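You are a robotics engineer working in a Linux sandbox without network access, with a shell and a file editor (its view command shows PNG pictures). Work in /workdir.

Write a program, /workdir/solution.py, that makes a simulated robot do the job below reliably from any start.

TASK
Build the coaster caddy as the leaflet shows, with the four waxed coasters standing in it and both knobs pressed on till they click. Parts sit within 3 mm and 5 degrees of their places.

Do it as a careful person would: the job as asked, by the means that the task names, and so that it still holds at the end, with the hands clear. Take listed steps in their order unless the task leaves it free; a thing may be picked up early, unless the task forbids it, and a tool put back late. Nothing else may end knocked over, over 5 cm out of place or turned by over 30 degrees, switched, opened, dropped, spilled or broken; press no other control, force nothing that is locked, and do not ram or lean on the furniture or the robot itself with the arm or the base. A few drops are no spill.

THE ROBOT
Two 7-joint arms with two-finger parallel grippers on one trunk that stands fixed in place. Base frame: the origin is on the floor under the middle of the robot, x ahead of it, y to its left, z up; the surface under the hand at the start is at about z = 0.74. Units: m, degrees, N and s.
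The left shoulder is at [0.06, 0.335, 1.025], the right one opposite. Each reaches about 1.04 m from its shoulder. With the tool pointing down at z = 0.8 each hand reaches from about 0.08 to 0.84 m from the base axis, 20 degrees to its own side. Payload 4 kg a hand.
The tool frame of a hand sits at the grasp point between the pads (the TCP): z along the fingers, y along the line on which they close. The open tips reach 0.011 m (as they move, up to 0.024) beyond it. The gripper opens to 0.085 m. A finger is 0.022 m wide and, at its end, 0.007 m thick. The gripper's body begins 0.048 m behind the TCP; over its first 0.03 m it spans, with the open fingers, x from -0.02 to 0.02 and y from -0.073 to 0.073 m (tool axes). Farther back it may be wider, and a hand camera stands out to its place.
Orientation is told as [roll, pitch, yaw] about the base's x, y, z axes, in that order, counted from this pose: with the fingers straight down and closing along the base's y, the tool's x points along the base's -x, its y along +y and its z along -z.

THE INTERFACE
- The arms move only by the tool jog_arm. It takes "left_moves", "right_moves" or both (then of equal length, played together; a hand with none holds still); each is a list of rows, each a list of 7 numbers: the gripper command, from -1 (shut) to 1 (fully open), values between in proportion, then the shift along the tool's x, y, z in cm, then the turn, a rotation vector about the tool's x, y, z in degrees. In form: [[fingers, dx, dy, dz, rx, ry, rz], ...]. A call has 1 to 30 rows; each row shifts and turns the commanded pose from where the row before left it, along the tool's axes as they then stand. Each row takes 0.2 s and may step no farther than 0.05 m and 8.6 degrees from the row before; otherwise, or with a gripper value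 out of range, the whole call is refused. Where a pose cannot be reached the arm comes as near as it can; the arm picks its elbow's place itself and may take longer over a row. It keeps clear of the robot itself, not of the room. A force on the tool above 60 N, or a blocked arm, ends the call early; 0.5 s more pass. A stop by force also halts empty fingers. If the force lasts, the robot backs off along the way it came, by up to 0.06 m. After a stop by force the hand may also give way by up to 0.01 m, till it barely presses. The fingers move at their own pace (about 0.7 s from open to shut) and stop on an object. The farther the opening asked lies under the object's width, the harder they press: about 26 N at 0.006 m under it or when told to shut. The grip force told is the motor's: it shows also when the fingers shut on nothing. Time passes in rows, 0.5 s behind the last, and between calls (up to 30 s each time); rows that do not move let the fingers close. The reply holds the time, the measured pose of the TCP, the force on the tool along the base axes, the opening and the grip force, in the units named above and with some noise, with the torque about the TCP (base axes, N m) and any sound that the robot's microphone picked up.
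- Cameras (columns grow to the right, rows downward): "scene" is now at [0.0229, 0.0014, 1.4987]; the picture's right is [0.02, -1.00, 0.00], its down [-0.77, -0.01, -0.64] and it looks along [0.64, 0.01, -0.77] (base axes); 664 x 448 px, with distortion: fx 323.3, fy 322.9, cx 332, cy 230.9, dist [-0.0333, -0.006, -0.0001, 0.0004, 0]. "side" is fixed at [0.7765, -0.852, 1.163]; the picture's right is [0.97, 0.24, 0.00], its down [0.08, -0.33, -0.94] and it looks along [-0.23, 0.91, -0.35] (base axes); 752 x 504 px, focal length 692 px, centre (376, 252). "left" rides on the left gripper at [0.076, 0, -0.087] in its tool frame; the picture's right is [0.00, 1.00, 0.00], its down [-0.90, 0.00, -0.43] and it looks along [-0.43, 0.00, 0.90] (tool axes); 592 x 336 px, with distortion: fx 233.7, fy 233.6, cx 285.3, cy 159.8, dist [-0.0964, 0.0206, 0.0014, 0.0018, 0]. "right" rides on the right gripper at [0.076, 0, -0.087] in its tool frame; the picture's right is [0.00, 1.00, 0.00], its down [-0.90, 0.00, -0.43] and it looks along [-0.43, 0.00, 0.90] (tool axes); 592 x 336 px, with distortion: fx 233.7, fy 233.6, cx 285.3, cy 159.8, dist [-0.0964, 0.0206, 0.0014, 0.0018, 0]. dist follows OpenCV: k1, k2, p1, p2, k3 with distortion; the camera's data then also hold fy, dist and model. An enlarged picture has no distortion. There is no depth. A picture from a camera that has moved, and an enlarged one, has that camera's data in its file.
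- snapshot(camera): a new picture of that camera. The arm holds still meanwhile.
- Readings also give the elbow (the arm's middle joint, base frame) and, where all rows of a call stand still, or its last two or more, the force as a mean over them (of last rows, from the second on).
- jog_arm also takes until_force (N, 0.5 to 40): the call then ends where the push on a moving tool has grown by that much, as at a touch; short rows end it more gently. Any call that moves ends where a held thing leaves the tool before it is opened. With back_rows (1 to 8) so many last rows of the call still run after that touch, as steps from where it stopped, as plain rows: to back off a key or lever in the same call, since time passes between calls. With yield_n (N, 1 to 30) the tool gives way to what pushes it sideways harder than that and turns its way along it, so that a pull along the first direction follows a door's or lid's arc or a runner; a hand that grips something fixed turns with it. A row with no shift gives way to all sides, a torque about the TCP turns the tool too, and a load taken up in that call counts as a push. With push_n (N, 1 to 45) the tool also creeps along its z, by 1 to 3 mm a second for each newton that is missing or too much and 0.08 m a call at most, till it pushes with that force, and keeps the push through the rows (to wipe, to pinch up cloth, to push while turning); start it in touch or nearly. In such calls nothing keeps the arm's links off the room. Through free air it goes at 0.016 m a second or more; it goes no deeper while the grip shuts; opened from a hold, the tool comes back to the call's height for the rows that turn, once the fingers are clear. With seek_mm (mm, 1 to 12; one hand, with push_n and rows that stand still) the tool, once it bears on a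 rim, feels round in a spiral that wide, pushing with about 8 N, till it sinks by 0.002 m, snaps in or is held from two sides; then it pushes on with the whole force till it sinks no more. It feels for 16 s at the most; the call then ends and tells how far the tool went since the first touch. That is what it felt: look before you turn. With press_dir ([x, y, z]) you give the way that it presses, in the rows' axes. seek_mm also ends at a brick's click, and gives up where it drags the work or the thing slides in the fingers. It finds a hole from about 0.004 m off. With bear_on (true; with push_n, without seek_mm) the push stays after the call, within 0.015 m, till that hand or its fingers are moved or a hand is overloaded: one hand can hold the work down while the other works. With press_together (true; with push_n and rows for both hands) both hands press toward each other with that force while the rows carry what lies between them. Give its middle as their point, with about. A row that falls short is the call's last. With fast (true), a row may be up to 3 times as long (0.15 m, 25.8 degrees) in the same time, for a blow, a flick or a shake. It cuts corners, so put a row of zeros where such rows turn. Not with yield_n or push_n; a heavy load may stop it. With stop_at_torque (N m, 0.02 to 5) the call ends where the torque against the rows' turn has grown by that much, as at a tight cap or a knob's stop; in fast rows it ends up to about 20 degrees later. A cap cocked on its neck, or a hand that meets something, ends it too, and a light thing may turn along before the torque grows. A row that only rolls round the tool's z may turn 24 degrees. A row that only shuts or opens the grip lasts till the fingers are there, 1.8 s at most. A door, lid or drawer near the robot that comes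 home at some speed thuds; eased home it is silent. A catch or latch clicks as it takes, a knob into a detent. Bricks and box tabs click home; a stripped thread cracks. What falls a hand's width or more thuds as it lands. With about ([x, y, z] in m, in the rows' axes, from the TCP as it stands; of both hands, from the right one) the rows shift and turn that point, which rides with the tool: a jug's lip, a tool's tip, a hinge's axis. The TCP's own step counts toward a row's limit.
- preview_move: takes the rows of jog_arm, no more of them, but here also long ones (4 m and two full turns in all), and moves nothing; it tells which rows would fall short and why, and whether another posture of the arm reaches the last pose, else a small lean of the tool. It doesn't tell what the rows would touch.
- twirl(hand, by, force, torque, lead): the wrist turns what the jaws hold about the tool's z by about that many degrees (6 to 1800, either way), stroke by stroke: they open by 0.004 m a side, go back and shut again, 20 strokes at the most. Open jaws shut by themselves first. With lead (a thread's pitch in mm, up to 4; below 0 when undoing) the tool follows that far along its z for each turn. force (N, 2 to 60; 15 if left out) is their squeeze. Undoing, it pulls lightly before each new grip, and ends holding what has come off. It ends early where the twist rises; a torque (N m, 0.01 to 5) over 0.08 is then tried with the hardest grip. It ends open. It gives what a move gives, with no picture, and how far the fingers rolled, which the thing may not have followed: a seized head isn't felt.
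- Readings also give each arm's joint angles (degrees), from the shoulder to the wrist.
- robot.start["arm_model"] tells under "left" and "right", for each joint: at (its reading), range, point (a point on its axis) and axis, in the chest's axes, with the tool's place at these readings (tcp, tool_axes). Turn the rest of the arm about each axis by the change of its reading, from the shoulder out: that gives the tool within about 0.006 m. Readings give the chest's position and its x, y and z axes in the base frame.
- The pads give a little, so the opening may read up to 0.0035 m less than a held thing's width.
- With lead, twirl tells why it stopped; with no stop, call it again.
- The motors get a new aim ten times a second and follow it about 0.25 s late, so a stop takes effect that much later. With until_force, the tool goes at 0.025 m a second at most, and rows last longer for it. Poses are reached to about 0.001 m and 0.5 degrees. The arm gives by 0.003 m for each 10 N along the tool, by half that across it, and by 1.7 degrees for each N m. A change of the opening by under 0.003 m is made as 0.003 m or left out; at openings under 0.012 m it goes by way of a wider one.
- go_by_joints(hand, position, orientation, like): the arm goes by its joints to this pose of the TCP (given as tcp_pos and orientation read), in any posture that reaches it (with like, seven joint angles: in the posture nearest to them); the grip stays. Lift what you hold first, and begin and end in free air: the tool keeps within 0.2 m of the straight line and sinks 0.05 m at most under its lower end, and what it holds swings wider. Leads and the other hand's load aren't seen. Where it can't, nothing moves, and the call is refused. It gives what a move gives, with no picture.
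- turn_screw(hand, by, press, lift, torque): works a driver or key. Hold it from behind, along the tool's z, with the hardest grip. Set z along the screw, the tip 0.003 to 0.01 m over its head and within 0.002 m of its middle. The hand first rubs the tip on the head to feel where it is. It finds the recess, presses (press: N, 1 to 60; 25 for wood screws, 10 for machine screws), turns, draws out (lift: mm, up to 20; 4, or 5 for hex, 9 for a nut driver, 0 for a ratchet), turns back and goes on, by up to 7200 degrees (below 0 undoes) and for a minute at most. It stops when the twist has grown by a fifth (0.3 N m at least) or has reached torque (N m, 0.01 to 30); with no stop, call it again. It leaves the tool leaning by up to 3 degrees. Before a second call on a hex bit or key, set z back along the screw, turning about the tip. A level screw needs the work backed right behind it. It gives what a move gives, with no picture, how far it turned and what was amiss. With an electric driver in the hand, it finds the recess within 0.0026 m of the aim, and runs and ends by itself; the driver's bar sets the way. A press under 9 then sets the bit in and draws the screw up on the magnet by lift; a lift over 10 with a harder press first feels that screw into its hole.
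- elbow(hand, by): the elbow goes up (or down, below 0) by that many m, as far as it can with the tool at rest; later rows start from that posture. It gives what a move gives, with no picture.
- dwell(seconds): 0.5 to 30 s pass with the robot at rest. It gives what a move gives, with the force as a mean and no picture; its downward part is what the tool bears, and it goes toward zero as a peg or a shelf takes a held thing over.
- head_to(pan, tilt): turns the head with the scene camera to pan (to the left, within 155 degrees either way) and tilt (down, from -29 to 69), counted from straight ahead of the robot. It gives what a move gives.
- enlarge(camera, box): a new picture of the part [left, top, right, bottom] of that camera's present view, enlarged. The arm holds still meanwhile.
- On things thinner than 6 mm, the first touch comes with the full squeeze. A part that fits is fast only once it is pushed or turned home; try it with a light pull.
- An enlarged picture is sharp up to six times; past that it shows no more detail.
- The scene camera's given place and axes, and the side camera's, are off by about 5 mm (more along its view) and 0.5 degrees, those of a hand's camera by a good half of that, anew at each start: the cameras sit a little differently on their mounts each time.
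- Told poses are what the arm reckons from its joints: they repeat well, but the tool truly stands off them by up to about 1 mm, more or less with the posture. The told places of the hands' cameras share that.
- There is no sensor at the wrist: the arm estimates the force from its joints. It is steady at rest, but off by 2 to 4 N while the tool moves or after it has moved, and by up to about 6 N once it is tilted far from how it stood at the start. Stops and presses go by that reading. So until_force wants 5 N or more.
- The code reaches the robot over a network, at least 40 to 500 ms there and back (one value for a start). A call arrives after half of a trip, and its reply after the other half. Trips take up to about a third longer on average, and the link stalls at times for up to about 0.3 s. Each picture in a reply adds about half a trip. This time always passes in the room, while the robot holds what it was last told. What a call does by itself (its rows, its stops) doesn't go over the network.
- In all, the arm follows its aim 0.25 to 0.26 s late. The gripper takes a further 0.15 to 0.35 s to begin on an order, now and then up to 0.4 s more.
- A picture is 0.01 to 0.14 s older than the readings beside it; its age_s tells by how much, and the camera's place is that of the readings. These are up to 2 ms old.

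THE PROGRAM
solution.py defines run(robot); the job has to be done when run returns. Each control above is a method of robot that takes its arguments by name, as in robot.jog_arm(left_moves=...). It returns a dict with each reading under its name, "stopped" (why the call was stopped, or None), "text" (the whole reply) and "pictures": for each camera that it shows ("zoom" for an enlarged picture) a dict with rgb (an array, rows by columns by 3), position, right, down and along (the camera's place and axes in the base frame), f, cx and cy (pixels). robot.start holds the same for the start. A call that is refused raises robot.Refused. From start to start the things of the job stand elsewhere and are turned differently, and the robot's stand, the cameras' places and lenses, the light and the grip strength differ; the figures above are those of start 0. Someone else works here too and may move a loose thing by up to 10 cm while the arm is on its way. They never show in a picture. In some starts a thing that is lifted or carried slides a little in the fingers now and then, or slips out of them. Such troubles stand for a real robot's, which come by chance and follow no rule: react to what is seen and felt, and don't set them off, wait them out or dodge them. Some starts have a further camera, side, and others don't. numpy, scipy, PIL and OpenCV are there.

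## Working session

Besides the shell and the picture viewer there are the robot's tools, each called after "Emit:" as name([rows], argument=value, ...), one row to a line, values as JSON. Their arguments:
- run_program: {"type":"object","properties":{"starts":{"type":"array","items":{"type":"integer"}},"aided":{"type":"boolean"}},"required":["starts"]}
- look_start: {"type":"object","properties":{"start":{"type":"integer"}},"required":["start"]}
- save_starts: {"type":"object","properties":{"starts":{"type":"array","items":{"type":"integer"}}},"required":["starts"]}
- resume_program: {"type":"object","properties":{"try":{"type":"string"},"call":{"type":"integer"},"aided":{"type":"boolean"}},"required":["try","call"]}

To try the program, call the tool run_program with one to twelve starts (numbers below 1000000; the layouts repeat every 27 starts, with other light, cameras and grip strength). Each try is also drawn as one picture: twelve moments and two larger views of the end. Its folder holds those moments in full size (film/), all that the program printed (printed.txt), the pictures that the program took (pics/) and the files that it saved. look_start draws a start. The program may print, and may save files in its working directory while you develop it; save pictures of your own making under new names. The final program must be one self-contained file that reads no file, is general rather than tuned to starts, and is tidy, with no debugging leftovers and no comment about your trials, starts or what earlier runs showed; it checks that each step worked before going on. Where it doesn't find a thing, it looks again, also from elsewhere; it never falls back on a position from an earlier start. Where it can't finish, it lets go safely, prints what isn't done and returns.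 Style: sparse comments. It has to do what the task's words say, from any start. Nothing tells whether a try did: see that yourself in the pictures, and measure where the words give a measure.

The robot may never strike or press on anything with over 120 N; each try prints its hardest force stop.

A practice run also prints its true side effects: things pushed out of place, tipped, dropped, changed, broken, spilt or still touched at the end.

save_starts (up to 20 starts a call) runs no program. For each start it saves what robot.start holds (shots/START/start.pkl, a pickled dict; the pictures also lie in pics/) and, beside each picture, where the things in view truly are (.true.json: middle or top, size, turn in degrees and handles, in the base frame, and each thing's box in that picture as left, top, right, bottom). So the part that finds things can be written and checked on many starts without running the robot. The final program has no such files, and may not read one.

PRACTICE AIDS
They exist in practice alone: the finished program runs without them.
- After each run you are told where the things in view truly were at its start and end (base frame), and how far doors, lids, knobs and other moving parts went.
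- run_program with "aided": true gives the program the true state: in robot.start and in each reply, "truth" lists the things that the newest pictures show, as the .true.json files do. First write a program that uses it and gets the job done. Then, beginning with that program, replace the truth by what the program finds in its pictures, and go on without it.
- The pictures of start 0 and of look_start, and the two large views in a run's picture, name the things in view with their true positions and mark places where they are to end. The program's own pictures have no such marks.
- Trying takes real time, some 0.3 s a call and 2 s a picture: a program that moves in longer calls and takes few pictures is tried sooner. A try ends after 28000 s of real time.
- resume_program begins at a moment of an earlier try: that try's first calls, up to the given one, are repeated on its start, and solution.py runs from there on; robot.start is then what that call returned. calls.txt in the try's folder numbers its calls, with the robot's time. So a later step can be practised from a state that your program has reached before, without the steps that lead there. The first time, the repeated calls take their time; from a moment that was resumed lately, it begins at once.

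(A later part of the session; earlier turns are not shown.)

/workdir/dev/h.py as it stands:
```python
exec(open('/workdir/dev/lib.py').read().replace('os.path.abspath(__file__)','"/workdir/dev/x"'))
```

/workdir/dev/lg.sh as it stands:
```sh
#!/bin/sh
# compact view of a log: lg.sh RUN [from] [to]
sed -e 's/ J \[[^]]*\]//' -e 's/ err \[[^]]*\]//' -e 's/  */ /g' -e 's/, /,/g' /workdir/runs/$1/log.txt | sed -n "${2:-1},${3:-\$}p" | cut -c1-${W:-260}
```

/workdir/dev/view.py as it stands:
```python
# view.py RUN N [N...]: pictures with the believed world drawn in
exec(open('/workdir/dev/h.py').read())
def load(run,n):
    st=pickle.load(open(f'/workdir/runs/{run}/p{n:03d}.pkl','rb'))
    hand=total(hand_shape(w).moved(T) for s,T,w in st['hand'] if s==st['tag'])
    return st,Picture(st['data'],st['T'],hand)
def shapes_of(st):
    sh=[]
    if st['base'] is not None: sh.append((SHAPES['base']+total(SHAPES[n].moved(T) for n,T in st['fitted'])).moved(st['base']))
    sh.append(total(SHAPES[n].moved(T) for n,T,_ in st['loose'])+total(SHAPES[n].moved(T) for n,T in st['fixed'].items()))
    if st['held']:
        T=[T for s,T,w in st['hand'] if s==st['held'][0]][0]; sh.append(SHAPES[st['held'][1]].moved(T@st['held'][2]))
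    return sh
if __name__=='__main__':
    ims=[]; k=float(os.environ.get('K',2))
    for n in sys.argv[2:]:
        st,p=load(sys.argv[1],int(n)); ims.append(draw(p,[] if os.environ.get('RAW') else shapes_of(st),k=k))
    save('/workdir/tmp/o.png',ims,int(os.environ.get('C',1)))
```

View /workdir/runs/020_start7/film.png

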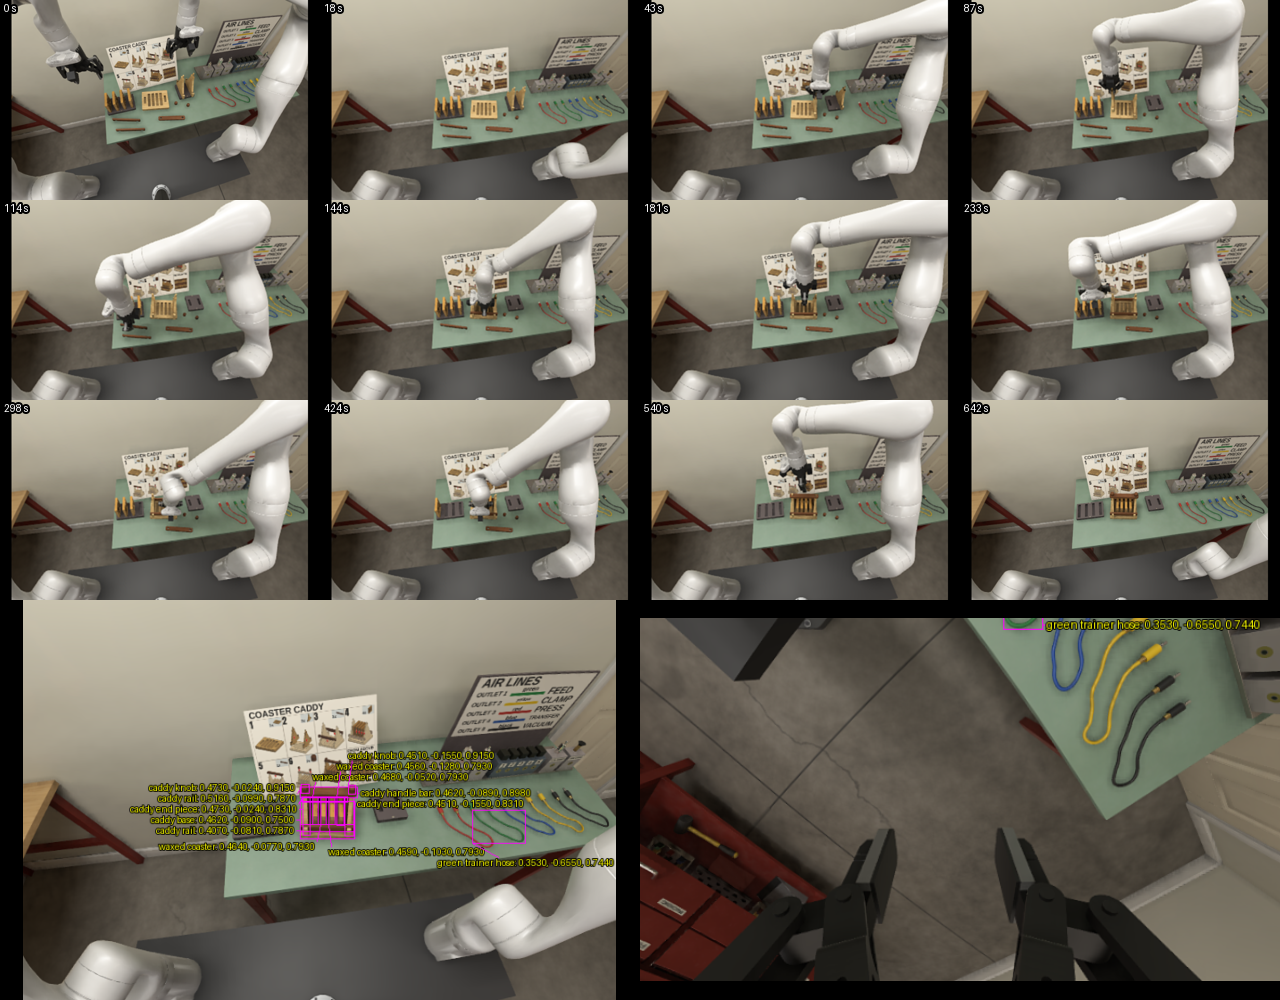

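```bash
cd /workdir; W=210 dev/lg.sh 020_start7 | sed -n '60,260p'
```

```text
 76 #36 t73 r 2 [0.4843,-0.3363,0.8829] [0.3,-0.1,-179.7] F [-2.6,-0.1,1.9] w 0.012 
 82 #37 t78 r 25 [0.4687,-0.025,1.0835] [-0.1,-0.1,171.0] F [-2.4,-0.2,-2.2] w 0.012 
 85 #39 snapshot right
 85 fit sight sup 0.98 n 93 chg [ 0.78 0.04 0.17 0.37 -0.14 0.55] (469.5 -24.9 1071.2 | [-89.4 0.8 -8.9])
 85 fit check_base sup 0.91 n 587 chg [ 1.34 0.67 -0.2 0.14 0.07 0. ] (460.1 -89.9 759.8 | [0.1 0.1 0. ])
 85 HELD true-believed [ 0. -0.6 -1.3] tilt 0
 86 #40 t81 r 2 [0.4697,-0.0251,1.083] [0.3,0.3,171.0] F [-1.6,-0.4,-0.8] w 0.012 
 91 #41 t87 r 27 {'until_force': 8} [0.4705,-0.0254,0.948] [0.3,0.3,171.0] F [-1.5,0.8,1.4] w 0.012 
 94 #42 t89 r 8 {'until_force': 8} [0.4709,-0.0259,0.9073] [0.4,0.3,171.0] F [-1.4,0.2,-1.1] w 0.012 
 96 #44 snapshot right
 96 fit sight sup 0.98 n 93 chg [ 0.24 -0.09 0.02 -0.09 0.01 0.11] (471.3 -25.9 896.2 | [-90.4 -0.2 -9. ])
 96 fit check_base sup 0.91 n 570 chg [ 0.69 -0.59 -0.88 0.07 0.06 -0.08] (460.8 -90.5 759.1 | [ 0.1 0.1 -0.1])
 96 HELD true-believed [ 0.1 -0.2 -1.3] tilt 0
 97 #45 t92 r 5 [0.4714,-0.0263,0.9017] [0.3,0.3,171.0] F [-1.8,0.0,0.9] w 0.012 
 97 miss [ -0.7 0.95 -18.87]
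 101 #46 t96 r 15 {'until_force': 9} [0.4718,-0.025,0.884] [-0.1,0.4,171.0] F [-1.8,-0.3,4.4] w 0.012 
 101 short 0.5
 102 #47 t98 r 2 [0.4716,-0.0251,0.8839] [0.0,0.3,171.0] F [-1.9,0.1,0.3] w 0.024 
 103 #48 t100 r 9 [0.4709,-0.0255,0.9513] [0.0,0.7,171.0] F [-2.7,0.4,-1.3] w 0.024 
 104 #49 t102 r 2 [0.4709,-0.0255,0.9513] [0.0,0.7,171.0] F [-2.7,0.4,-1.4] w 0.05 
 106 #51 snapshot right
 106 fit check_base sup 0.92 n 681 chg [ 0.52 1.3 -0.85 0.33 -0.15 -0.1 ] (461.3 -89.2 759.1 | [ 0.3 -0.1 -0.1])
 106 fit confirm sup 0.88 n 100 chg [-0.08 -0.04 -1.56 0.35 -0.4 0.05] (471.8 -24.1 758.4 | [ 0.4 -0.4 -9.2])
 106 true caddy base [ -1.7 -1. -10. ] yaw -0.7 tilt 0
 106 true caddy end piece [-66.6 -0.4 71. ] yaw 179.3 tilt 0
 106 true caddy end piece [64.3 -1.4 71. ] yaw -179.7 tilt 0
 106 STATE at call 51
 110 #52 preview every row is in reach
 110 PLAN rail right cost 0.27 part (294.0 95.1 740.0 | [ 0. 0. 78.8]) grip (0.0 0.0 29.0 | [ 0. 0. 180.]) rock 0 seat (0.0 55.0 16.0 | [0. 0. 0.]) 0
 111 #53 t107 r 1 [0.4709,-0.0255,0.9513] [0.0,0.7,171.0] F [-2.8,0.5,-1.5] w 0.05 
 113 #54 t110 r 13 [0.2953,0.0958,0.9288] [0.0,-0.3,-101.4] F [-1.4,0.9,-0.7] w 0.0852 
 114 #56 snapshot right
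 114 fit check_base sup 0.78 n 383 chg [ 0.15 -0.3 -0.52 0. 0.16 0.18] (461.4 -89.5 759.5 | [0. 0.2 0.2])
 115 fit check_part sup 0.65 n 164 chg [-0.68 -0.92 -1.15 0.29 -0.09 0.58] (311.7 -163.2 738.8 | [ 0.3 -0.1 0.6])
 115 fit check_part sup 1.00 n 90 chg [ 3.49 -2.13 -0.54 0.07 0.01 -0.83] (297.4 93.0 739.5 | [ 0.1 0. -0.8])
 115 fit check_part sup 0.95 n 143 chg [ 0.56 -0.1 -1.26 -0.01 -0.17 0.61] (365.3 109.4 738.7 | [-0. -0.2 0.6])
 115 fit check_part sup 0.50 n 26 chg [ 0.61 -2.58 -0.17 0. 0.01 0. ] (372.4 -293.1 739.8 | [0. 0. 0.])
 116 #57 t114 r 4 [0.2982,0.0927,0.9284] [-0.1,0.2,-102.1] F [-2.1,0.5,-0.2] w 0.0256 
 119 #58 t120 r 27 {'until_force': 10} [0.2977,0.0928,0.7936] [-0.2,0.2,-102.0] F [-2.5,1.8,0.3] w 0.0256 
 121 #59 t121 r 5 {'until_force': 10} [0.2978,0.0928,0.7683] [-0.2,0.2,-102.1] F [-1.2,0.1,1.2] w 0.0256 
 121 #60 t123 r 2 [0.2979,0.0927,0.7685] [-0.2,0.2,-102.1] F [-1.3,0.1,1.6] w 0.01 
 125 #61 t127 r 17 [0.4069,-0.0811,0.8739] [0.1,0.3,-99.3] F [-1.9,0.6,-0.7] w 0.01 
 127 #63 snapshot right
 127 fit sight sup 1.00 n 72 chg [ 0.33 0.3 0.13 -0.01 -0.2 -0.42] (407.3 -80.9 861.8 | [-90.2 -0.7 80.9])
 127 fit check_base sup 0.88 n 433 chg [-0.4 -0.84 -0.59 0.07 0.09 0. ] (461.0 -90.4 759.4 | [0.1 0.1 0. ])
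 127 HELD true-believed [ 0.8 -0.6 -0.3] tilt 0
 127 #64 t130 r 2 [0.4071,-0.0822,0.8739] [0.2,-0.3,-99.3] F [-0.8,0.7,-0.8] w 0.01 
 129 #65 t132 r 7 {'until_force': 8} [0.4069,-0.083,0.8405] [0.1,-0.3,-98.8] F [-2.1,-0.5,0.4] w 0.01 
 131 #67 snapshot right
 131 fit sight sup 1.00 n 73 chg [ 0.02 0.19 0.05 -0.01 -0.01 0.13] (407.0 -83.0 828.7 | [-90.1 0.4 81.2])
 131 fit check_base sup 0.89 n 400 chg [-0.03 -0.38 -0.67 -0.08 0.14 0.11] (461.0 -90.7 759.3 | [-0.1 0.1 0.1])
 131 HELD true-believed [0.5 0. 0.1] tilt 1
 132 #68 t135 r 4 [0.4072,-0.0828,0.8349] [0.1,-0.3,-98.8] F [-1.6,-1.2,0.9] w 0.01 
 132 miss [ -0.46 0.23 -29.9 ]
 136 #69 t139 r 20 {'until_force': 9} [0.4069,-0.0827,0.8104] [0.1,0.2,-98.9] F [-1.1,-0.4,1.6] w 0.01 STOP stopped in row 20 (right hand): the force on the tool changed by as much as was asked; the commanded p
 136 short 5.3
 138 #70 t142 r 8 {'until_force': 9} [0.4061,-0.0818,0.8105] [0.2,-0.3,-98.8] F [-1.5,-0.6,1.6] w 0.01 STOP stopped in row 8 (right hand): the force on the tool changed by as much as was asked; the commanded po
 138 short 5.4
 140 #71 t144 r 8 {'until_force': 9} [0.4065,-0.0829,0.8104] [-0.4,-0.3,-98.9] F [-1.8,0.0,0.0] w 0.01 STOP stopped in row 8 (right hand): the force on the tool changed by as much as was asked; the commanded po
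 140 short 5.3
 143 #72 t146 r 8 {'until_force': 9} [0.4064,-0.0815,0.8104] [0.1,-0.3,-98.8] F [-2.5,-0.5,0.0] w 0.01 STOP stopped in row 8 (right hand): the force on the tool changed by as much as was asked; the commanded po
 143 short 5.3
 145 #73 t148 r 8 {'until_force': 9} [0.4065,-0.0833,0.8102] [0.1,-0.1,-99.2] F [-1.0,0.6,0.3] w 0.01 STOP stopped in row 8 (right hand): the force on the tool changed by as much as was asked; the commanded pos
 145 short 5.1
 146 #74 t150 r 8 {'until_force': 9} [0.4065,-0.0829,0.8101] [0.1,-0.1,-99.2] F [-2.8,-0.8,0.1] w 0.01 STOP stopped in row 8 (right hand): the force on the tool changed by as much as was asked; the commanded po
 146 short 5.0
 148 #75 t152 r 8 {'until_force': 9} [0.4058,-0.0825,0.81] [0.1,-0.1,-98.7] F [-3.0,-0.6,2.2] w 0.01 STOP stopped in row 7 (right hand): the force on the tool changed by as much as was asked; the commanded pose
 148 short 4.9
 151 #76 t155 r 8 {'until_force': 9} [0.4071,-0.0821,0.8103] [0.1,-0.1,-98.7] F [-3.3,-0.5,0.4] w 0.01 STOP stopped in row 8 (right hand): the force on the tool changed by as much as was asked; the commanded po
 151 short 5.2
 154 #77 t157 r 8 {'until_force': 9} [0.406,-0.0828,0.8102] [0.0,-0.1,-99.2] F [-1.1,-0.4,-0.5] w 0.01 STOP stopped in row 8 (right hand): the force on the tool changed by as much as was asked; the commanded po
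 154 short 5.1
 157 #78 t159 r 8 {'until_force': 9} [0.4071,-0.0804,0.8103] [0.0,-0.1,-98.6] F [0.1,-0.5,1.5] w 0.01 STOP stopped in row 7 (right hand): the force on the tool changed by as much as was asked; the commanded pos
 157 short 5.2
 160 #79 t162 r 8 {'until_force': 9} [0.4058,-0.084,0.8077] [0.1,-0.4,-99.1] F [0.5,0.1,0.5] w 0.01 STOP stopped in row 8 (right hand): the force on the tool changed by as much as was asked; the commanded pose 
 160 short 2.6
 164 #80 t164 r 9 [0.4063,-0.0838,0.8403] [-0.1,-0.1,-99.0] F [-3.8,0.3,-0.6] w 0.01 
 165 #82 snapshot right
 166 fit sight sup 0.97 n 73 chg [-0.57 0.02 0.05 0.01 -0.06 -0.98] (406.0 -84.4 828.1 | [-89.9 -0.9 81.1])
 166 fit check_base sup 0.93 n 403 chg [-0.8 0.33 -0.77 -0.01 0.06 0.13] (460.2 -90.4 759.2 | [-0. 0.1 0.1])
 166 HELD true-believed [ 0.9 -0.9 1.9] tilt 3
 167 #83 t167 r 4 [0.4065,-0.0819,0.835] [-0.1,-0.9,-99.0] F [-1.2,0.4,-0.7] w 0.01 
 167 miss [ -0.33 0.09 -30. ]
 171 #84 t172 r 20 {'until_force': 9} [0.4065,-0.0823,0.805] [-0.1,-1.4,-99.1] F [-0.3,1.0,3.9] w 0.01 
 171 short -0.0
 173 #85 t173 r 2 [0.406,-0.0827,0.8025] [0.0,-0.9,-99.0] F [-0.6,0.2,0.5] w 0.022 
 174 #86 t175 r 9 [0.4061,-0.082,0.8735] [0.0,-0.9,-99.0] F [-1.7,1.8,-0.2] w 0.022 
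 175 #87 t177 r 2 [0.406,-0.0821,0.8735] [0.0,-0.9,-99.0] F [-1.5,1.9,-0.3] w 0.05 
 176 #89 snapshot right
 176 fit check_base sup 0.93 n 618 chg [ 0.21 -0. -0.5 -0.07 0.15 0.04] (460.4 -90.4 759.5 | [-0.1 0.1 0. ])
 176 fit confirm sup 1.00 n 88 chg [-0.35 -0.25 -0.5 0.05 -0.34 0.08] (406.3 -82.4 775.5 | [ 0. -0.3 81.3])
 176 true caddy base [ 0.5 -0.5 -10. ] yaw -0.2 tilt 0
 176 true caddy end piece [-65.3 -0.6 71. ] yaw 179.8 tilt 0
 176 true caddy rail [ 0.1 54.1 27. ] yaw 179.8 tilt 0
 176 true caddy end piece [66.4 -1.4 71. ] yaw 179.8 tilt 0
 176 STATE at call 89
 179 #90 preview every row is in reach
 179 PLAN rail right cost 0.60 part (365.3 109.4 740.0 | [ 0. 0. 74.5]) grip (-25.0 0.0 29.0 | [ 0. 0. 180.]) rock 0 seat (0.0 -55.0 16.0 | [0. 0. 0.]) 0
 180 #91 t181 r 5 [0.4063,-0.0819,0.9543] [0.1,-0.8,-99.1] F [-1.3,2.1,-1.3] w 0.05 
 181 #92 t183 r 5 [0.3581,0.0854,0.954] [-0.4,-0.2,-105.3] F [-1.8,-0.3,0.2] w 0.0852 
 183 #94 snapshot right
 183 fit check_base sup 0.81 n 540 chg [ 0.8 0.49 -0.11 -0.21 0.08 0.06] (461.2 -89.9 759.9 | [-0.2 0.1 0.1])
 183 fit check_part sup 0.86 n 128 chg [-0.12 -1.16 -1.39 0.4 -0.09 -0.25] (311.6 -164.3 738.6 | [ 0.4 -0.1 -0.3])
 183 fit check_part sup 0.97 n 91 chg [-0.22 -0.39 -0.26 0.03 -0.01 -0.01] (365.1 109.0 739.7 | [ 0. -0. -0.])
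 183 fit check_part sup 0.46 n 26 chg [-0.29 -1.17 -0.13 0. -0. -0. ] (372.1 -294.3 739.9 | [ 0. -0. -0.])
 183 fit check_part sup 0.50 n 26 chg [-0.06 -2.91 -0.09 0. 0. 0. ] (374.3 -294.0 739.9 | [0. 0. 0.])
 184 #95 t186 r 4 [0.3581,0.0847,0.9541] [0.1,0.0,-105.1] F [-0.3,0.6,-0.2] w 0.026 
 187 #96 t192 r 27 {'until_force': 10} [0.3579,0.0842,0.8223] [0.1,0.0,-105.2] F [-2.2,0.1,-1.2] w 0.026 
 190 #97 t195 r 11 {'until_force': 10} [0.3581,0.0845,0.768] [0.1,0.0,-105.2] F [-2.7,0.2,0.2] w 0.026 
 191 #98 t197 r 2 [0.3582,0.0846,0.7683] [0.1,0.0,-105.2] F [-2.7,0.3,0.5] w 0.01 
 197 #99 t202 r 24 [0.5123,-0.1238,0.9724] [-0.2,0.1,-98.7] F [-2.1,0.6,0.4] w 0.01 
 199 #101 snapshot right
 199 fit sight sup 0.98 n 62 chg [ 0.16 0.21 0.21 -0.01 -0.23 -0.26] (511.4 -123.4 960.4 | [-90. -0.2 81.5])
 200 fit check_base sup 0.90 n 563 chg [-1.31 -0.7 -0.53 0.17 0.18 -0.09] (459.9 -90.6 759.5 | [ 0.2 0.2 -0.1])
 200 HELD true-believed [ 0.5 -0.8 -0.2] tilt 0
 201 #102 t205 r 2 [0.5104,-0.1245,0.9727] [0.1,-0.1,-98.7] F [-2.4,1.2,-0.3] w 0.01 
 207 #103 t211 r 27 {'until_force': 8} [0.5105,-0.1249,0.84] [0.0,-0.2,-98.7] F [-1.4,-0.5,-0.3] w 0.01 
 209 #105 snapshot right
 209 fit sight sup 0.97 n 62 chg [ 0.09 0.12 -0.05 0. -0.05 -0.05] (510.8 -124.9 828.4 | [-90.1 0.1 81.3])
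 209 fit check_base sup 0.95 n 419 chg [ 0.52 -0.05 -0.38 0.03 0.17 0.07] (460.4 -90.7 759.6 | [0. 0.2 0.1])
 209 HELD true-believed [ 0.7 -0.6 0. ] tilt 0
 210 #106 t214 r 4 [0.5109,-0.1252,0.8338] [0.0,-0.2,-98.7] F [-1.2,-1.1,-0.6] w 0.01 
 210 miss [ 0.31 0.81 -29.22]
 214 #107 t218 r 20 {'until_force': 9} [0.5117,-0.1244,0.806] [0.2,-0.1,-98.6] F [-3.8,-0.2,6.4] w 0.01 
 214 short 0.8
 216 #108 t220 r 2 [0.5116,-0.1246,0.806] [0.1,-0.1,-98.7] F [-1.4,0.4,0.4] w 0.022 
 217 #109 t223 r 9 [0.5114,-0.1241,0.8725] [0.2,-0.1,-98.7] F [-0.5,0.7,-1.1] w 0.022 
 218 #110 t224 r 2 [0.5113,-0.1239,0.8724] [0.2,-0.6,-98.7] F [-0.9,0.7,-0.6] w 0.05 
 219 #112 snapshot right
 219 fit check_base sup 0.90 n 619 chg [ 0.48 -0.4 -0.32 0.05 0.21 0.09] (460.9 -91.1 759.7 | [0. 0.2 0.1])
 219 fit confirm sup 1.00 n 82 chg [ 0.01 -0.23 -0.41 0.06 -0.15 0.34] (515.5 -99.4 775.6 | [ 0.1 -0.1 81.7])
 219 true caddy base [ 1.1 0.1 -10. ] yaw -0.3 tilt 0
 219 true caddy end piece [-64.7 0.2 71. ] yaw 179.7 tilt 0
 219 true caddy rail [ 0.8 54.7 27. ] yaw 179.7 tilt 0
 219 true caddy end piece [67. -1. 71.] yaw 179.7 tilt 0
 219 true caddy rail [ 0.5 -55.6 27. ] yaw 179.7 tilt 0
 219 STATE at call 112
 222 #113 preview every row is in reach
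 222 PLAN coaster right cost 2.07 part (482.6 57.5 745.0 | [0. 0. 0.3]) grip (-43.2 0.0 102.6 | [ 0. -20. 0.]) rock 0 seat (-39.0 0.0 -14.0 | [ 0. 0. -90.]) -2
 224 #114 t229 r 5 [0.5117,-0.1239,0.9731] [0.0,-0.4,-98.6] F [-1.3,0.2,-0.2] w 0.05 
 226 #115 t233 r 15 [0.4397,0.0579,0.9719] [0.0,-19.8,0.5] F [-1.4,0.1,1.0] w 0.0852 
 229 #117 snapshot right
 229 fit check_base sup 0.90 n 851 chg [ 1.84 -0.15 0.47 -0.13 -0.02 0.14] (462.8 -91.2 760.5 | [-0.1 -0. 0.1])
 229 fit check_part sup 0.97 n 93 chg [ 2.21 2.74 0.28 -0.01 -0.04 -0.26] (484.8 60.3 745.3 | [-0. -0. -0.3])
 229 fit check_part sup 1.00 n 22 chg [ 3.4 -2.53 -0.2 0. -0.04 0. ] (407.2 -221.0 739.8 | [ 0. -0. 0.])
 230 #118 t236 r 4 [0.442,0.0606,0.9716] [-0.3,-19.7,0.0] F [-1.6,1.3,-0.3] w 0.0316 
 234 #119 t241 r 25 {'until_force': 10} [0.4414,0.0599,0.8464] [0.1,-20.2,-0.2] F [-1.7,0.8,0.2] w 0.0316 
 235 #120 t243 r 2 [0.4415,0.0599,0.8467] [0.1,-20.2,-0.2] F [-1.7,0.9,0.5] w 0.0152 
 239 #121 t248 r 22 [0.4149,-0.1194,1.0517] [-2.3,-20.4,-7.8] F [-2.1,2.6,-0.8] w 0.0148 
 242 #123 snapshot right
 242 fit sight sup 0.98 n 86 chg [-0.27 0.05 -0.04 -0.07 0.13 -0.37] (419.3 -120.6 1040.3 | [-87.8 19.9 172. ])
 242 fit check_base sup 0.88 n 831 chg [-0.52 -0.28 -1.24 -0.31 0.01 -0.09] (462.2 -91.5 758.8 | [-0.3 0. -0.1])
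 242 HELD true-believed [0.3 0.1 0.8] tilt 89
 243 #124 t250 r 2 [0.4139,-0.1205,1.0516] [-2.3,-20.3,-7.8] F [-2.4,1.3,-0.7] w 0.0148 
 249 #125 t256 r 27 {'until_force': 8} [0.4148,-0.1195,0.9188] [-1.9,-20.7,-8.0] F [-0.3,0.5,0.8] w 0.0148 
 251 #126 t258 r 2 {'until_force': 8} [0.4152,-0.1194,0.9088] [-1.9,-20.6,-7.9] F [-1.5,2.1,-0.1] w 0.0148 
 253 #128 snapshot right
 253 fit sight sup 0.98 n 86 chg [-0.63 0.59 0.08 0.03 -0.2 0.07] (420.0 -120.6 897.1 | [-88. 20.8 172.2])
 253 fit check_base sup 0.91 n 717 chg [-0.11 0.44 -0.98 -0.4 0.02 -0.15] (462.1 -91.1 759.0 | [-0.4 0. -0.2])
 253 HELD true-believed [-1.1 0.6 0.7] tilt 89
 255 #129 t260 r 4 [0.4146,-0.1184,0.9033] [-1.9,-20.6,-7.9] F [-1.4,0.9,-0.1] w 0.0148 
 255 miss [ -2.09 -1.45 -55.47]
 262 #130 t267 r 27 {'until_force': 9} [0.4124,-0.1187,0.8617] [-1.9,-20.6,-7.9] F [0.0,0.1,1.2] w 0.0148 STOP stopped in row 27 (right hand): the force on the tool changed by as much as was asked; the commande
 262 short 13.4
 265 #131 t269 r 12 {'until_force': 9} [0.4117,-0.1188,0.8616] [-2.5,-20.9,-8.3] F [-3.4,0.5,3.9] w 0.0148 STOP stopped in row 7 (right hand): the force on the tool changed by as much as was asked; the commande
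 265 short 13.3
 269 #132 t271 r 12 {'until_force': 9} [0.4109,-0.1217,0.8616] [-2.1,-20.6,-7.7] F [-0.4,-0.2,2.1] w 0.0148 STOP stopped in row 8 (right hand): the force on the tool changed by as much as was asked; the command
 269 short 13.3
 272 #133 t273 r 12 {'until_force': 9} [0.4131,-0.1208,0.8612] [-1.7,-20.5,-8.4] F [-1.7,1.3,0.4] w 0.0148 STOP stopped in row 8 (right hand): the force on the tool changed by as much as was asked; the commande
 272 short 12.9
 273 #134 t275 r 12 {'until_force': 9} [0.4105,-0.1207,0.8618] [-2.3,-20.3,-7.8] F [-2.4,1.4,2.2] w 0.0148 STOP stopped in row 8 (right hand): the force on the tool changed by as much as was asked; the commande
 273 short 13.5
 275 #135 t278 r 12 {'until_force': 9} [0.4126,-0.1192,0.8614] [-1.9,-20.3,-7.9] F [-2.6,0.4,1.8] w 0.0152 STOP stopped in row 8 (right hand): the force on the tool changed by as much as was asked; the commande
 275 short 13.1
 277 #136 t280 r 12 {'until_force': 9} [0.4101,-0.1213,0.8616] [-2.0,-20.3,-7.9] F [-3.7,1.6,0.6] w 0.0152 STOP stopped in row 8 (right hand): the force on the tool changed by as much as was asked; the commande
 277 short 13.3
 278 #137 t282 r 12 {'until_force': 9} [0.4127,-0.1217,0.8613] [-2.0,-20.7,-8.3] F [-2.2,1.4,1.4] w 0.0152 STOP stopped in row 8 (right hand): the force on the tool changed by as much as was asked; the commande
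 278 short 13.0
 280 #138 t284 r 12 {'until_force': 9} [0.41,-0.1194,0.8617] [-2.0,-20.6,-7.8] F [-2.3,1.6,2.8] w 0.0152 STOP stopped in row 7 (right hand): the force on the tool changed by as much as was asked; the commanded 
 280 short 13.4
 282 #139 t288 r 13 [0.4113,-0.1208,0.9093] [-2.1,-20.6,-7.8] F [-1.4,1.2,-0.8] w 0.0152 
 284 #141 snapshot right
 284 fit sight sup 0.84 n 86 chg [-0.19 0.48 0.12 0.14 -0.15 -0.23] (415.6 -121.8 897.4 | [-87.7 20.4 172.4])
 284 fit check_base sup 0.92 n 721 chg [-0.27 -0.08 -1.15 -0.44 0.03 -0.06] (461.9 -91.1 758.9 | [-0.4 0. -0.1])
 284 HELD true-believed [-1.1 0.1 0.9] tilt 87
 285 #142 t290 r 4 [0.4121,-0.1195,0.9034] [-2.0,-20.6,-8.2] F [-1.5,1.4,1.6] w 0.0152 
 285 miss [ 0.26 0.36 -55.05]
 291 #143 t297 r 27 {'until_force': 9} [0.4122,-0.1178,0.861] [-2.2,-20.7,-8.2] F [-2.7,0.5,4.5] w 0.0152 
 293 #144 t298 r 6 {'until_force': 9} [0.412,-0.1177,0.8608] [-2.4,-20.8,-8.1] F [-1.8,0.8,2.3] w 0.0152 STOP stopped in row 4 (right hand): the force on the tool changed by as much as was asked; the commanded 
 293 short 11.9
 298 #145 t301 r 11 {'until_force': 9} [0.4129,-0.1174,0.8476] [-1.9,-20.6,-8.4] F [-2.8,2.0,3.1] w 0.0152 
 298 short -1.3
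 299 #146 t302 r 2 [0.4127,-0.1174,0.8467] [-1.9,-20.6,-8.4] F [-2.3,1.5,0.4] w 0.02 
 301 #147 t305 r 9 [0.4125,-0.1175,0.9166] [-1.9,-20.6,-8.4] F [-2.8,-0.6,-1.4] w 0.02 
 302 #148 t306 r 2 [0.4125,-0.1174,0.9165] [-1.9,-20.6,-8.4] F [-3.1,-0.4,-1.2] w 0.05 
 304 #150 snapshot right
 304 fit check_base sup 0.93 n 813 chg [ 0.19 -0. -1.01 -0.37 -0.07 -0.01] (462.1 -91.1 759.0 | [-0.4 -0.1 -0. ])
 304 fit confirm sup 0.96 n 77 chg [ 0.04 0.11 -0.16 -0.14 0.23 -0.34] (456.1 -129.6 745.8 | [-0.1 0.2 -9.2])
 304 true caddy base [ 1.1 0.2 -10. ] yaw -0.2 tilt 0
 304 true waxed coaster [-38.5 1.2 33. ] yaw -91.2 tilt 90
 304 true caddy end piece [-64.8 1.1 71. ] yaw 179.8 tilt 0
```

```bash
cd /workdir; W=250 dev/lg.sh 020_start4 | tail -42; cat shots/0/pics/000_scene.true.json | head -c 2500
```

```text
 50 fit sight sup 0.92 n 93 chg [-0.13 0.34 -0.14 0.13 0.03 0.2 ] (528.1 -153.6 921.1 | [ -90. 0.1 -179.8])
 50 fit check_base sup 1.00 n 446 chg [-0.09 -0.3 -0.81 0.15 -0.1 0.04] (528.5 -88.5 759.2 | [ 0.1 -0.1 0. ])
 50 HELD true-believed [ 0.2 -0.3 -1.5] tilt 0
 51 #17 t41 r 2 [0.528,-0.1538,0.9335] [0.1,0.1,0.2] F [-0.6,-0.4,0.2] w 0.012 
 53 #18 t43 r 5 {'until_force': 8} [0.5279,-0.1535,0.9084] [0.1,0.1,0.2] F [0.0,-0.2,0.2] w 0.012 
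 55 #20 snapshot right
 55 fit sight sup 0.95 n 94 chg [-0.09 0.17 0.05 0.24 -0.07 -0.06] (528.0 -153.7 896.6 | [ -89.9 -0.2 -179.7])
 55 fit check_base sup 0.95 n 440 chg [ 0.13 -0.21 -0.44 0.19 0. 0.01] (528.6 -88.7 759.6 | [0.2 0. 0. ])
 55 HELD true-believed [ 0.3 -0.2 -0.7] tilt 0
 57 #21 t46 r 4 [0.5273,-0.1539,0.9026] [0.1,0.1,0.2] F [0.4,0.8,-0.4] w 0.012 
 57 miss [ 0.41 -0.39 -19.51]
 62 #22 t50 r 15 {'until_force': 9} [0.5277,-0.1538,0.8833] [0.1,0.1,0.2] F [-1.0,0.1,2.5] w 0.012 STOP stopped in row 15 (right hand): the force on the tool changed by as much as was asked; the commanded pose now lies on the row's line,as far along 
 62 short -0.1
 63 #23 t51 r 2 [0.5277,-0.1538,0.8833] [0.1,0.1,0.2] F [-0.9,0.4,2.3] w 0.0244 
 65 #24 t54 r 9 [0.5278,-0.1545,0.9535] [0.1,0.1,0.2] F [-0.7,-0.5,-0.2] w 0.0244 
 65 #25 t55 r 2 [0.5279,-0.1544,0.9535] [0.1,0.1,0.2] F [-0.7,-0.7,-0.2] w 0.0504 
 67 #27 snapshot right
 67 fit check_base sup 0.95 n 548 chg [-0.2 -0.02 -0.33 -0.21 0.2 -0.06] (528.5 -88.7 759.7 | [-0.2 0.2 -0.1])
 67 fit confirm sup 0.92 n 100 chg [ 0.06 0.2 -1.28 -0.16 0.49 -0.1 ] (528.5 -154.5 758.7 | [-0.2 0.5 -0.1])
 67 true caddy base [ -0.3 -0.5 -10. ] yaw 0.0 tilt 0
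 67 true caddy end piece [-66.3 -0.6 71. ] yaw -180.0 tilt 0
 67 STATE at call 27
 68 #28 preview every row is in reach
 68 PLAN end piece right cost 0.23 part (534.3 -286.0 760.0 | [ 0. 0. -0.]) grip (0.0 0.0 123.0 | [0. 0. 0.]) rock 0 seat (66.0 0.0 0.0 | [ 0. 0. -90.]) 0
 69 #29 t58 r 1 [0.5277,-0.1545,0.9685] [0.1,0.1,0.2] F [-0.5,-0.8,0.1] w 0.0504 
 70 #30 t59 r 4 [0.5336,-0.2867,0.9685] [0.3,0.0,-0.2] F [0.4,-0.7,1.0] w 0.0853 
 71 #32 snapshot right
 72 fit check_base sup 0.85 n 542 chg [ 0.38 -0.07 -0.36 -0.05 0.02 0.03] (528.8 -88.8 759.6 | [-0.1 0. 0. ])
 72 fit check_part sup 0.90 n 105 chg [ 0.64 -0.54 0.48 -0.02 -0.08 0.19] (535.0 -286.5 760.5 | [-0. -0.1 0.2])
 72 fit check_part sup 0.88 n 26 chg [ 0.47 0.56 -0.43 0.01 0.01 0. ] (500.1 54.7 739.6 | [0. 0. 0.])
 73 #33 t63 r 4 [0.5348,-0.2867,0.9676] [0.0,0.1,0.2] F [0.2,-0.1,0.3] w 0.0276 
 75 #34 t67 r 17 {'until_force': 10} [0.5349,-0.2866,0.8824] [0.0,0.1,0.2] F [-1.0,-0.6,1.0] w 0.0276 
 76 #35 t68 r 2 [0.5349,-0.2869,0.8823] [0.0,0.1,0.2] F [-1.1,-0.4,0.9] w 0.012 
 81 #36 t72 r 24 [0.5335,-0.2265,1.0829] [-0.2,0.2,0.2] F [-0.4,1.2,0.5] w 0.0 STOP heard: thud stopped in row 18 (right hand): the held thing left the tool; the commanded pose is now the measured one
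 81 TROUBLE the end piece slipped out
 82 #37 snapshot left
 82 FINAL left [('caddy base',[0.529,-0.089,0.75],90.0,0),('waxed coaster',[0.535,0.249,0.792],0.0,90),('waxed coaster',[0.535,0.203,0.792],0.0,90),('waxed coaster',[0.535,0.157,0.792],0.0,90),('waxed coaster',[0.535,0.111,0.792],0.0,90),('caddy end 
 83 #38 snapshot right
 83 FINAL right [('caddy base',[0.529,-0.089,0.75],90.0,0),('waxed coaster',[0.535,0.249,0.792],0.0,90),('waxed coaster',[0.535,0.203,0.792],0.0,90),('waxed coaster',[0.535,0.157,0.792],0.0,90),('waxed coaster',[0.535,0.111,0.792],0.0,90),('caddy end
 84 #39 snapshot scene
 84 FINAL scene [('caddy base',[0.529,-0.089,0.75],90.0,0),('waxed coaster',[0.535,0.249,0.792],0.0,90),('waxed coaster',[0.535,0.203,0.792],0.0,90),('waxed coaster',[0.535,0.157,0.792],0.0,90),('waxed coaster',[0.535,0.111,0.792],0.0,90),('caddy end
 84 end
{"time_s": 0.0, "things": [{"name": "caddy base", "centre": [0.67, 0.028, 0.75], "size": [0.172, 0.136, 0.02], "yaw": -44.0, "tilt": 0, "foot_top_z": [0.74, 0.76], "box": [291, 199, 361, 256]}, {"name": "waxed coaster", "centre": [0.45, 0.236, 0.792], "size": [0.095, 0.095, 0.015], "yaw": 45.0, "tilt": 90, "foot_top_z": [0.745, 0.84], "box": [224, 257, 258, 300]}, {"name": "waxed coaster", "centre": [0.482, 0.204, 0.792], "size": [0.095, 0.095, 0.015], "yaw": 45.0, "tilt": 90, "foot_top_z": [0.745, 0.84], "box": [240, 246, 271, 289]}, {"name": "waxed coaster", "centre": [0.515, 0.171, 0.792], "size": [0.095, 0.095, 0.015], "yaw": 45.0, "tilt": 90, "foot_top_z": [0.745, 0.84], "box": [255, 236, 285, 278]}, {"name": "waxed coaster", "centre": [0.547, 0.139, 0.792], "size": [0.095, 0.095, 0.015], "yaw": 45.0, "tilt": 90, "foot_top_z": [0.745, 0.84], "box": [269, 227, 298, 269]}, {"name": "caddy end piece", "centre": [0.783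, -0.098, 0.83], "size": [0.012, 0.134, 0.168], "yaw": -45.0, "tilt": 0, "foot_top_z": [0.746, 0.914], "box": [349, 159, 383, 209]}, {"name": "caddy rail", "centre": [0.433, 0.063, 0.751], "size": [0.168, 0.01, 0.022], "yaw": -12.0, "tilt": 0, "foot_top_z": [0.74, 0.762], "box": [299, 265, 319, 327]}, {"name": "caddy end piece", "centre": [0.829, -0.143, 0.83], "size": [0.012, 0.134, 0.168], "yaw": -45.0, "tilt": 0, "foot_top_z": [0.746, 0.914], "box": [372, 149, 395, 199]}, {"name": "caddy rail", "centre": [0.594, -0.054, 0.751], "size": [0.168, 0.01, 0.022], "yaw": 137.0, "tilt": 0, "foot_top_z": [0.74, 0.762], "box": [332, 226, 373, 266]}, {"name": "caddy handle bar", "centre": [0.668, -0.19, 0.746], "size": [0.164, 0.026, 0.012], "yaw": -43.0, "tilt": 0, "foot_top_z": [0.74, 0.752], "box": [378, 211, 415, 245]}, {"name": "caddy knob", "centre": [0.85, -0.244, 0.751], "size": [0.02, 0.02, 0.022], "yaw": 105.0, "tilt": 0, "foot_top_z": [0.74, 0.762], "box": [403, 182, 410, 191]}, {"name": "caddy knob", "centre": [0.533, -0.119, 0.751], "size": [0.02, 0.02, 0.022], "yaw": 132.0, "tilt": 0, "foot_top_z": [0.74, 0.762], "box": [373, 259, 381, 269]}]}
```

```bash
cd /workdir; grep -n "snapshot\|fit sight\|HELD\|PLAN" runs/020_start8/log.txt | cut -c1-200 | head -40; grep -h "STOP" runs/020_start7/log.txt | head -2 | cut -c1-600; python3 - <<'E'
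import pickle
st=pickle.load(open('/workdir/runs/020_start7/p005.pkl','rb'));print(st['data']['rgb'].shape,{k:v for k,v in st['data'].items() if k!='rgb'})
E
```

```text
6:  11   #5 snapshot scene
10:  31 PLAN end piece right cost 0.48 part (427.8 -324.5 760.0 | [0. 0. 0.]) grip (0.0 0.0 123.0 | [  0.   0. 180.]) rock 0 seat (66.0 0.0 0.0 | [  0.   0. -90.]) 0
13:  38   #11 snapshot right
25:  57   #17 snapshot right
26:  57     fit sight sup 0.97 n 93 chg [-0.33  0.72  0.05 -0.37  0.06  0.23] err [0.34 0.41 0.11 0.15 0.27 0.24] (374.7 -109.5 919.5 | [-90.4   0.3  24.7])
28:  57       HELD true-believed [ 0.1 -0.3 -0.8] tilt 0
31:  62   #21 snapshot right
32:  62     fit sight sup 0.94 n 93 chg [-0.07  0.03 -0.   -0.05 -0.06  0.09] err [0.35 0.43 0.1  0.14 0.26 0.27] (375.7 -108.3 896.8 | [-90.1   0.2  24.9])
34:  62       HELD true-believed [ 0.8  0.4 -0.3] tilt 0
42:  72   #28 snapshot right
49:  73 PLAN end piece right cost 0.18 part (436.0 -387.6 760.0 | [0.  0.  0.3]) grip (0.0 0.0 123.0 | [  0.   0. 180.]) rock 0 seat (-66.0 0.0 0.0 | [  0.   0. -90.]) 0
52:  77   #33 snapshot right
61:  89   #39 snapshot right
62:  89     fit sight sup 0.77 n 93 chg [-0.1   0.17  0.12 -0.16  0.03 -0.13] err [0.38 0.56 0.12 0.17 0.27 0.26] (429.9 -228.8 921.9 | [-90.1  -0.1  24.9])
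64:  89       HELD true-believed [-0.1 -0.1 -6.9] tilt 0
67:  95   #43 snapshot right
68:  95     fit sight sup 0.82 n 94 chg [ 0.46  0.49  0.06 -0.21 -0.01 -0.57] err [0.45 0.48 0.11 0.16 0.27 0.27] (431.7 -229.1 896.8 | [-90.1  -0.6  24.9])
70:  95       HELD true-believed [-0.1  0.1 -6.7] tilt 0
92: 124   #56 snapshot right
93: 124     fit sight sup 0.81 n 93 chg [ 0.27  0.48 -0.07 -0.06 -0.04  0.14] err [0.43 0.52 0.12 0.16 0.27 0.34] (431.4 -228.6 896.7 | [-90.5   0.9  25. ])
95: 124       HELD true-believed [-0.7  0.3 -6.1] tilt 0
117: 148   #69 snapshot right
118: 148     fit sight sup 0.83 n 93 chg [-0.05  0.38 -0.05 -0.11 -0.05  0.63] err [0.42 0.54 0.11 0.15 0.27 0.32] (428.4 -229.1 898.0 | [-89.9   1.5  25.1])
120: 148       HELD true-believed [-0.1  0.4 -4.9] tilt 0
143: 171   #81 snapshot left
145: 172   #82 snapshot right
147: 173   #83 snapshot scene
  53   #22 t46 r 16 {'until_force': 9} [0.4506, -0.1584, 0.8967] [-0.2, 0.0, -9.4] F [-1.9, 0.8, 0.3] w 0.012 J [-12  37 -55 102  35  60 114] STOP stopped in row 11 (right hand): the force on the tool changed by as much as was asked; the commanded pose now lies on the row's line, as far along as the tool got
 136   #69 t139 r 20 {'until_force': 9} [0.4069, -0.0827, 0.8104] [0.1, 0.2, -98.9] F [-1.1, -0.4, 1.6] w 0.01 J [ 10  41 -38 108  36  43  12] STOP stopped in row 20 (right hand): the force on the tool changed by as much as was asked; the commanded pose now lies on the row's line, as far along as the tool got
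(447, 664, 3) {'position': array([ 0.0163, -0.0103,  1.4913]), 'right': array([-0.1403, -0.9901,  0.    ]), 'down': array([-0.8203,  0.1162, -0.5599]), 'along': array([ 0.5544, -0.0785, -0.8285]), 'f': 418.0, 'cx': 329.9, 'cy': 243.6, 'age_s': 0.053}
```

```bash
cd /workdir; RAW=1 K=1.3 C=2 python3 dev/view.py 020_start7 44 67 128 141 268 299
```

```text
(no output)
```

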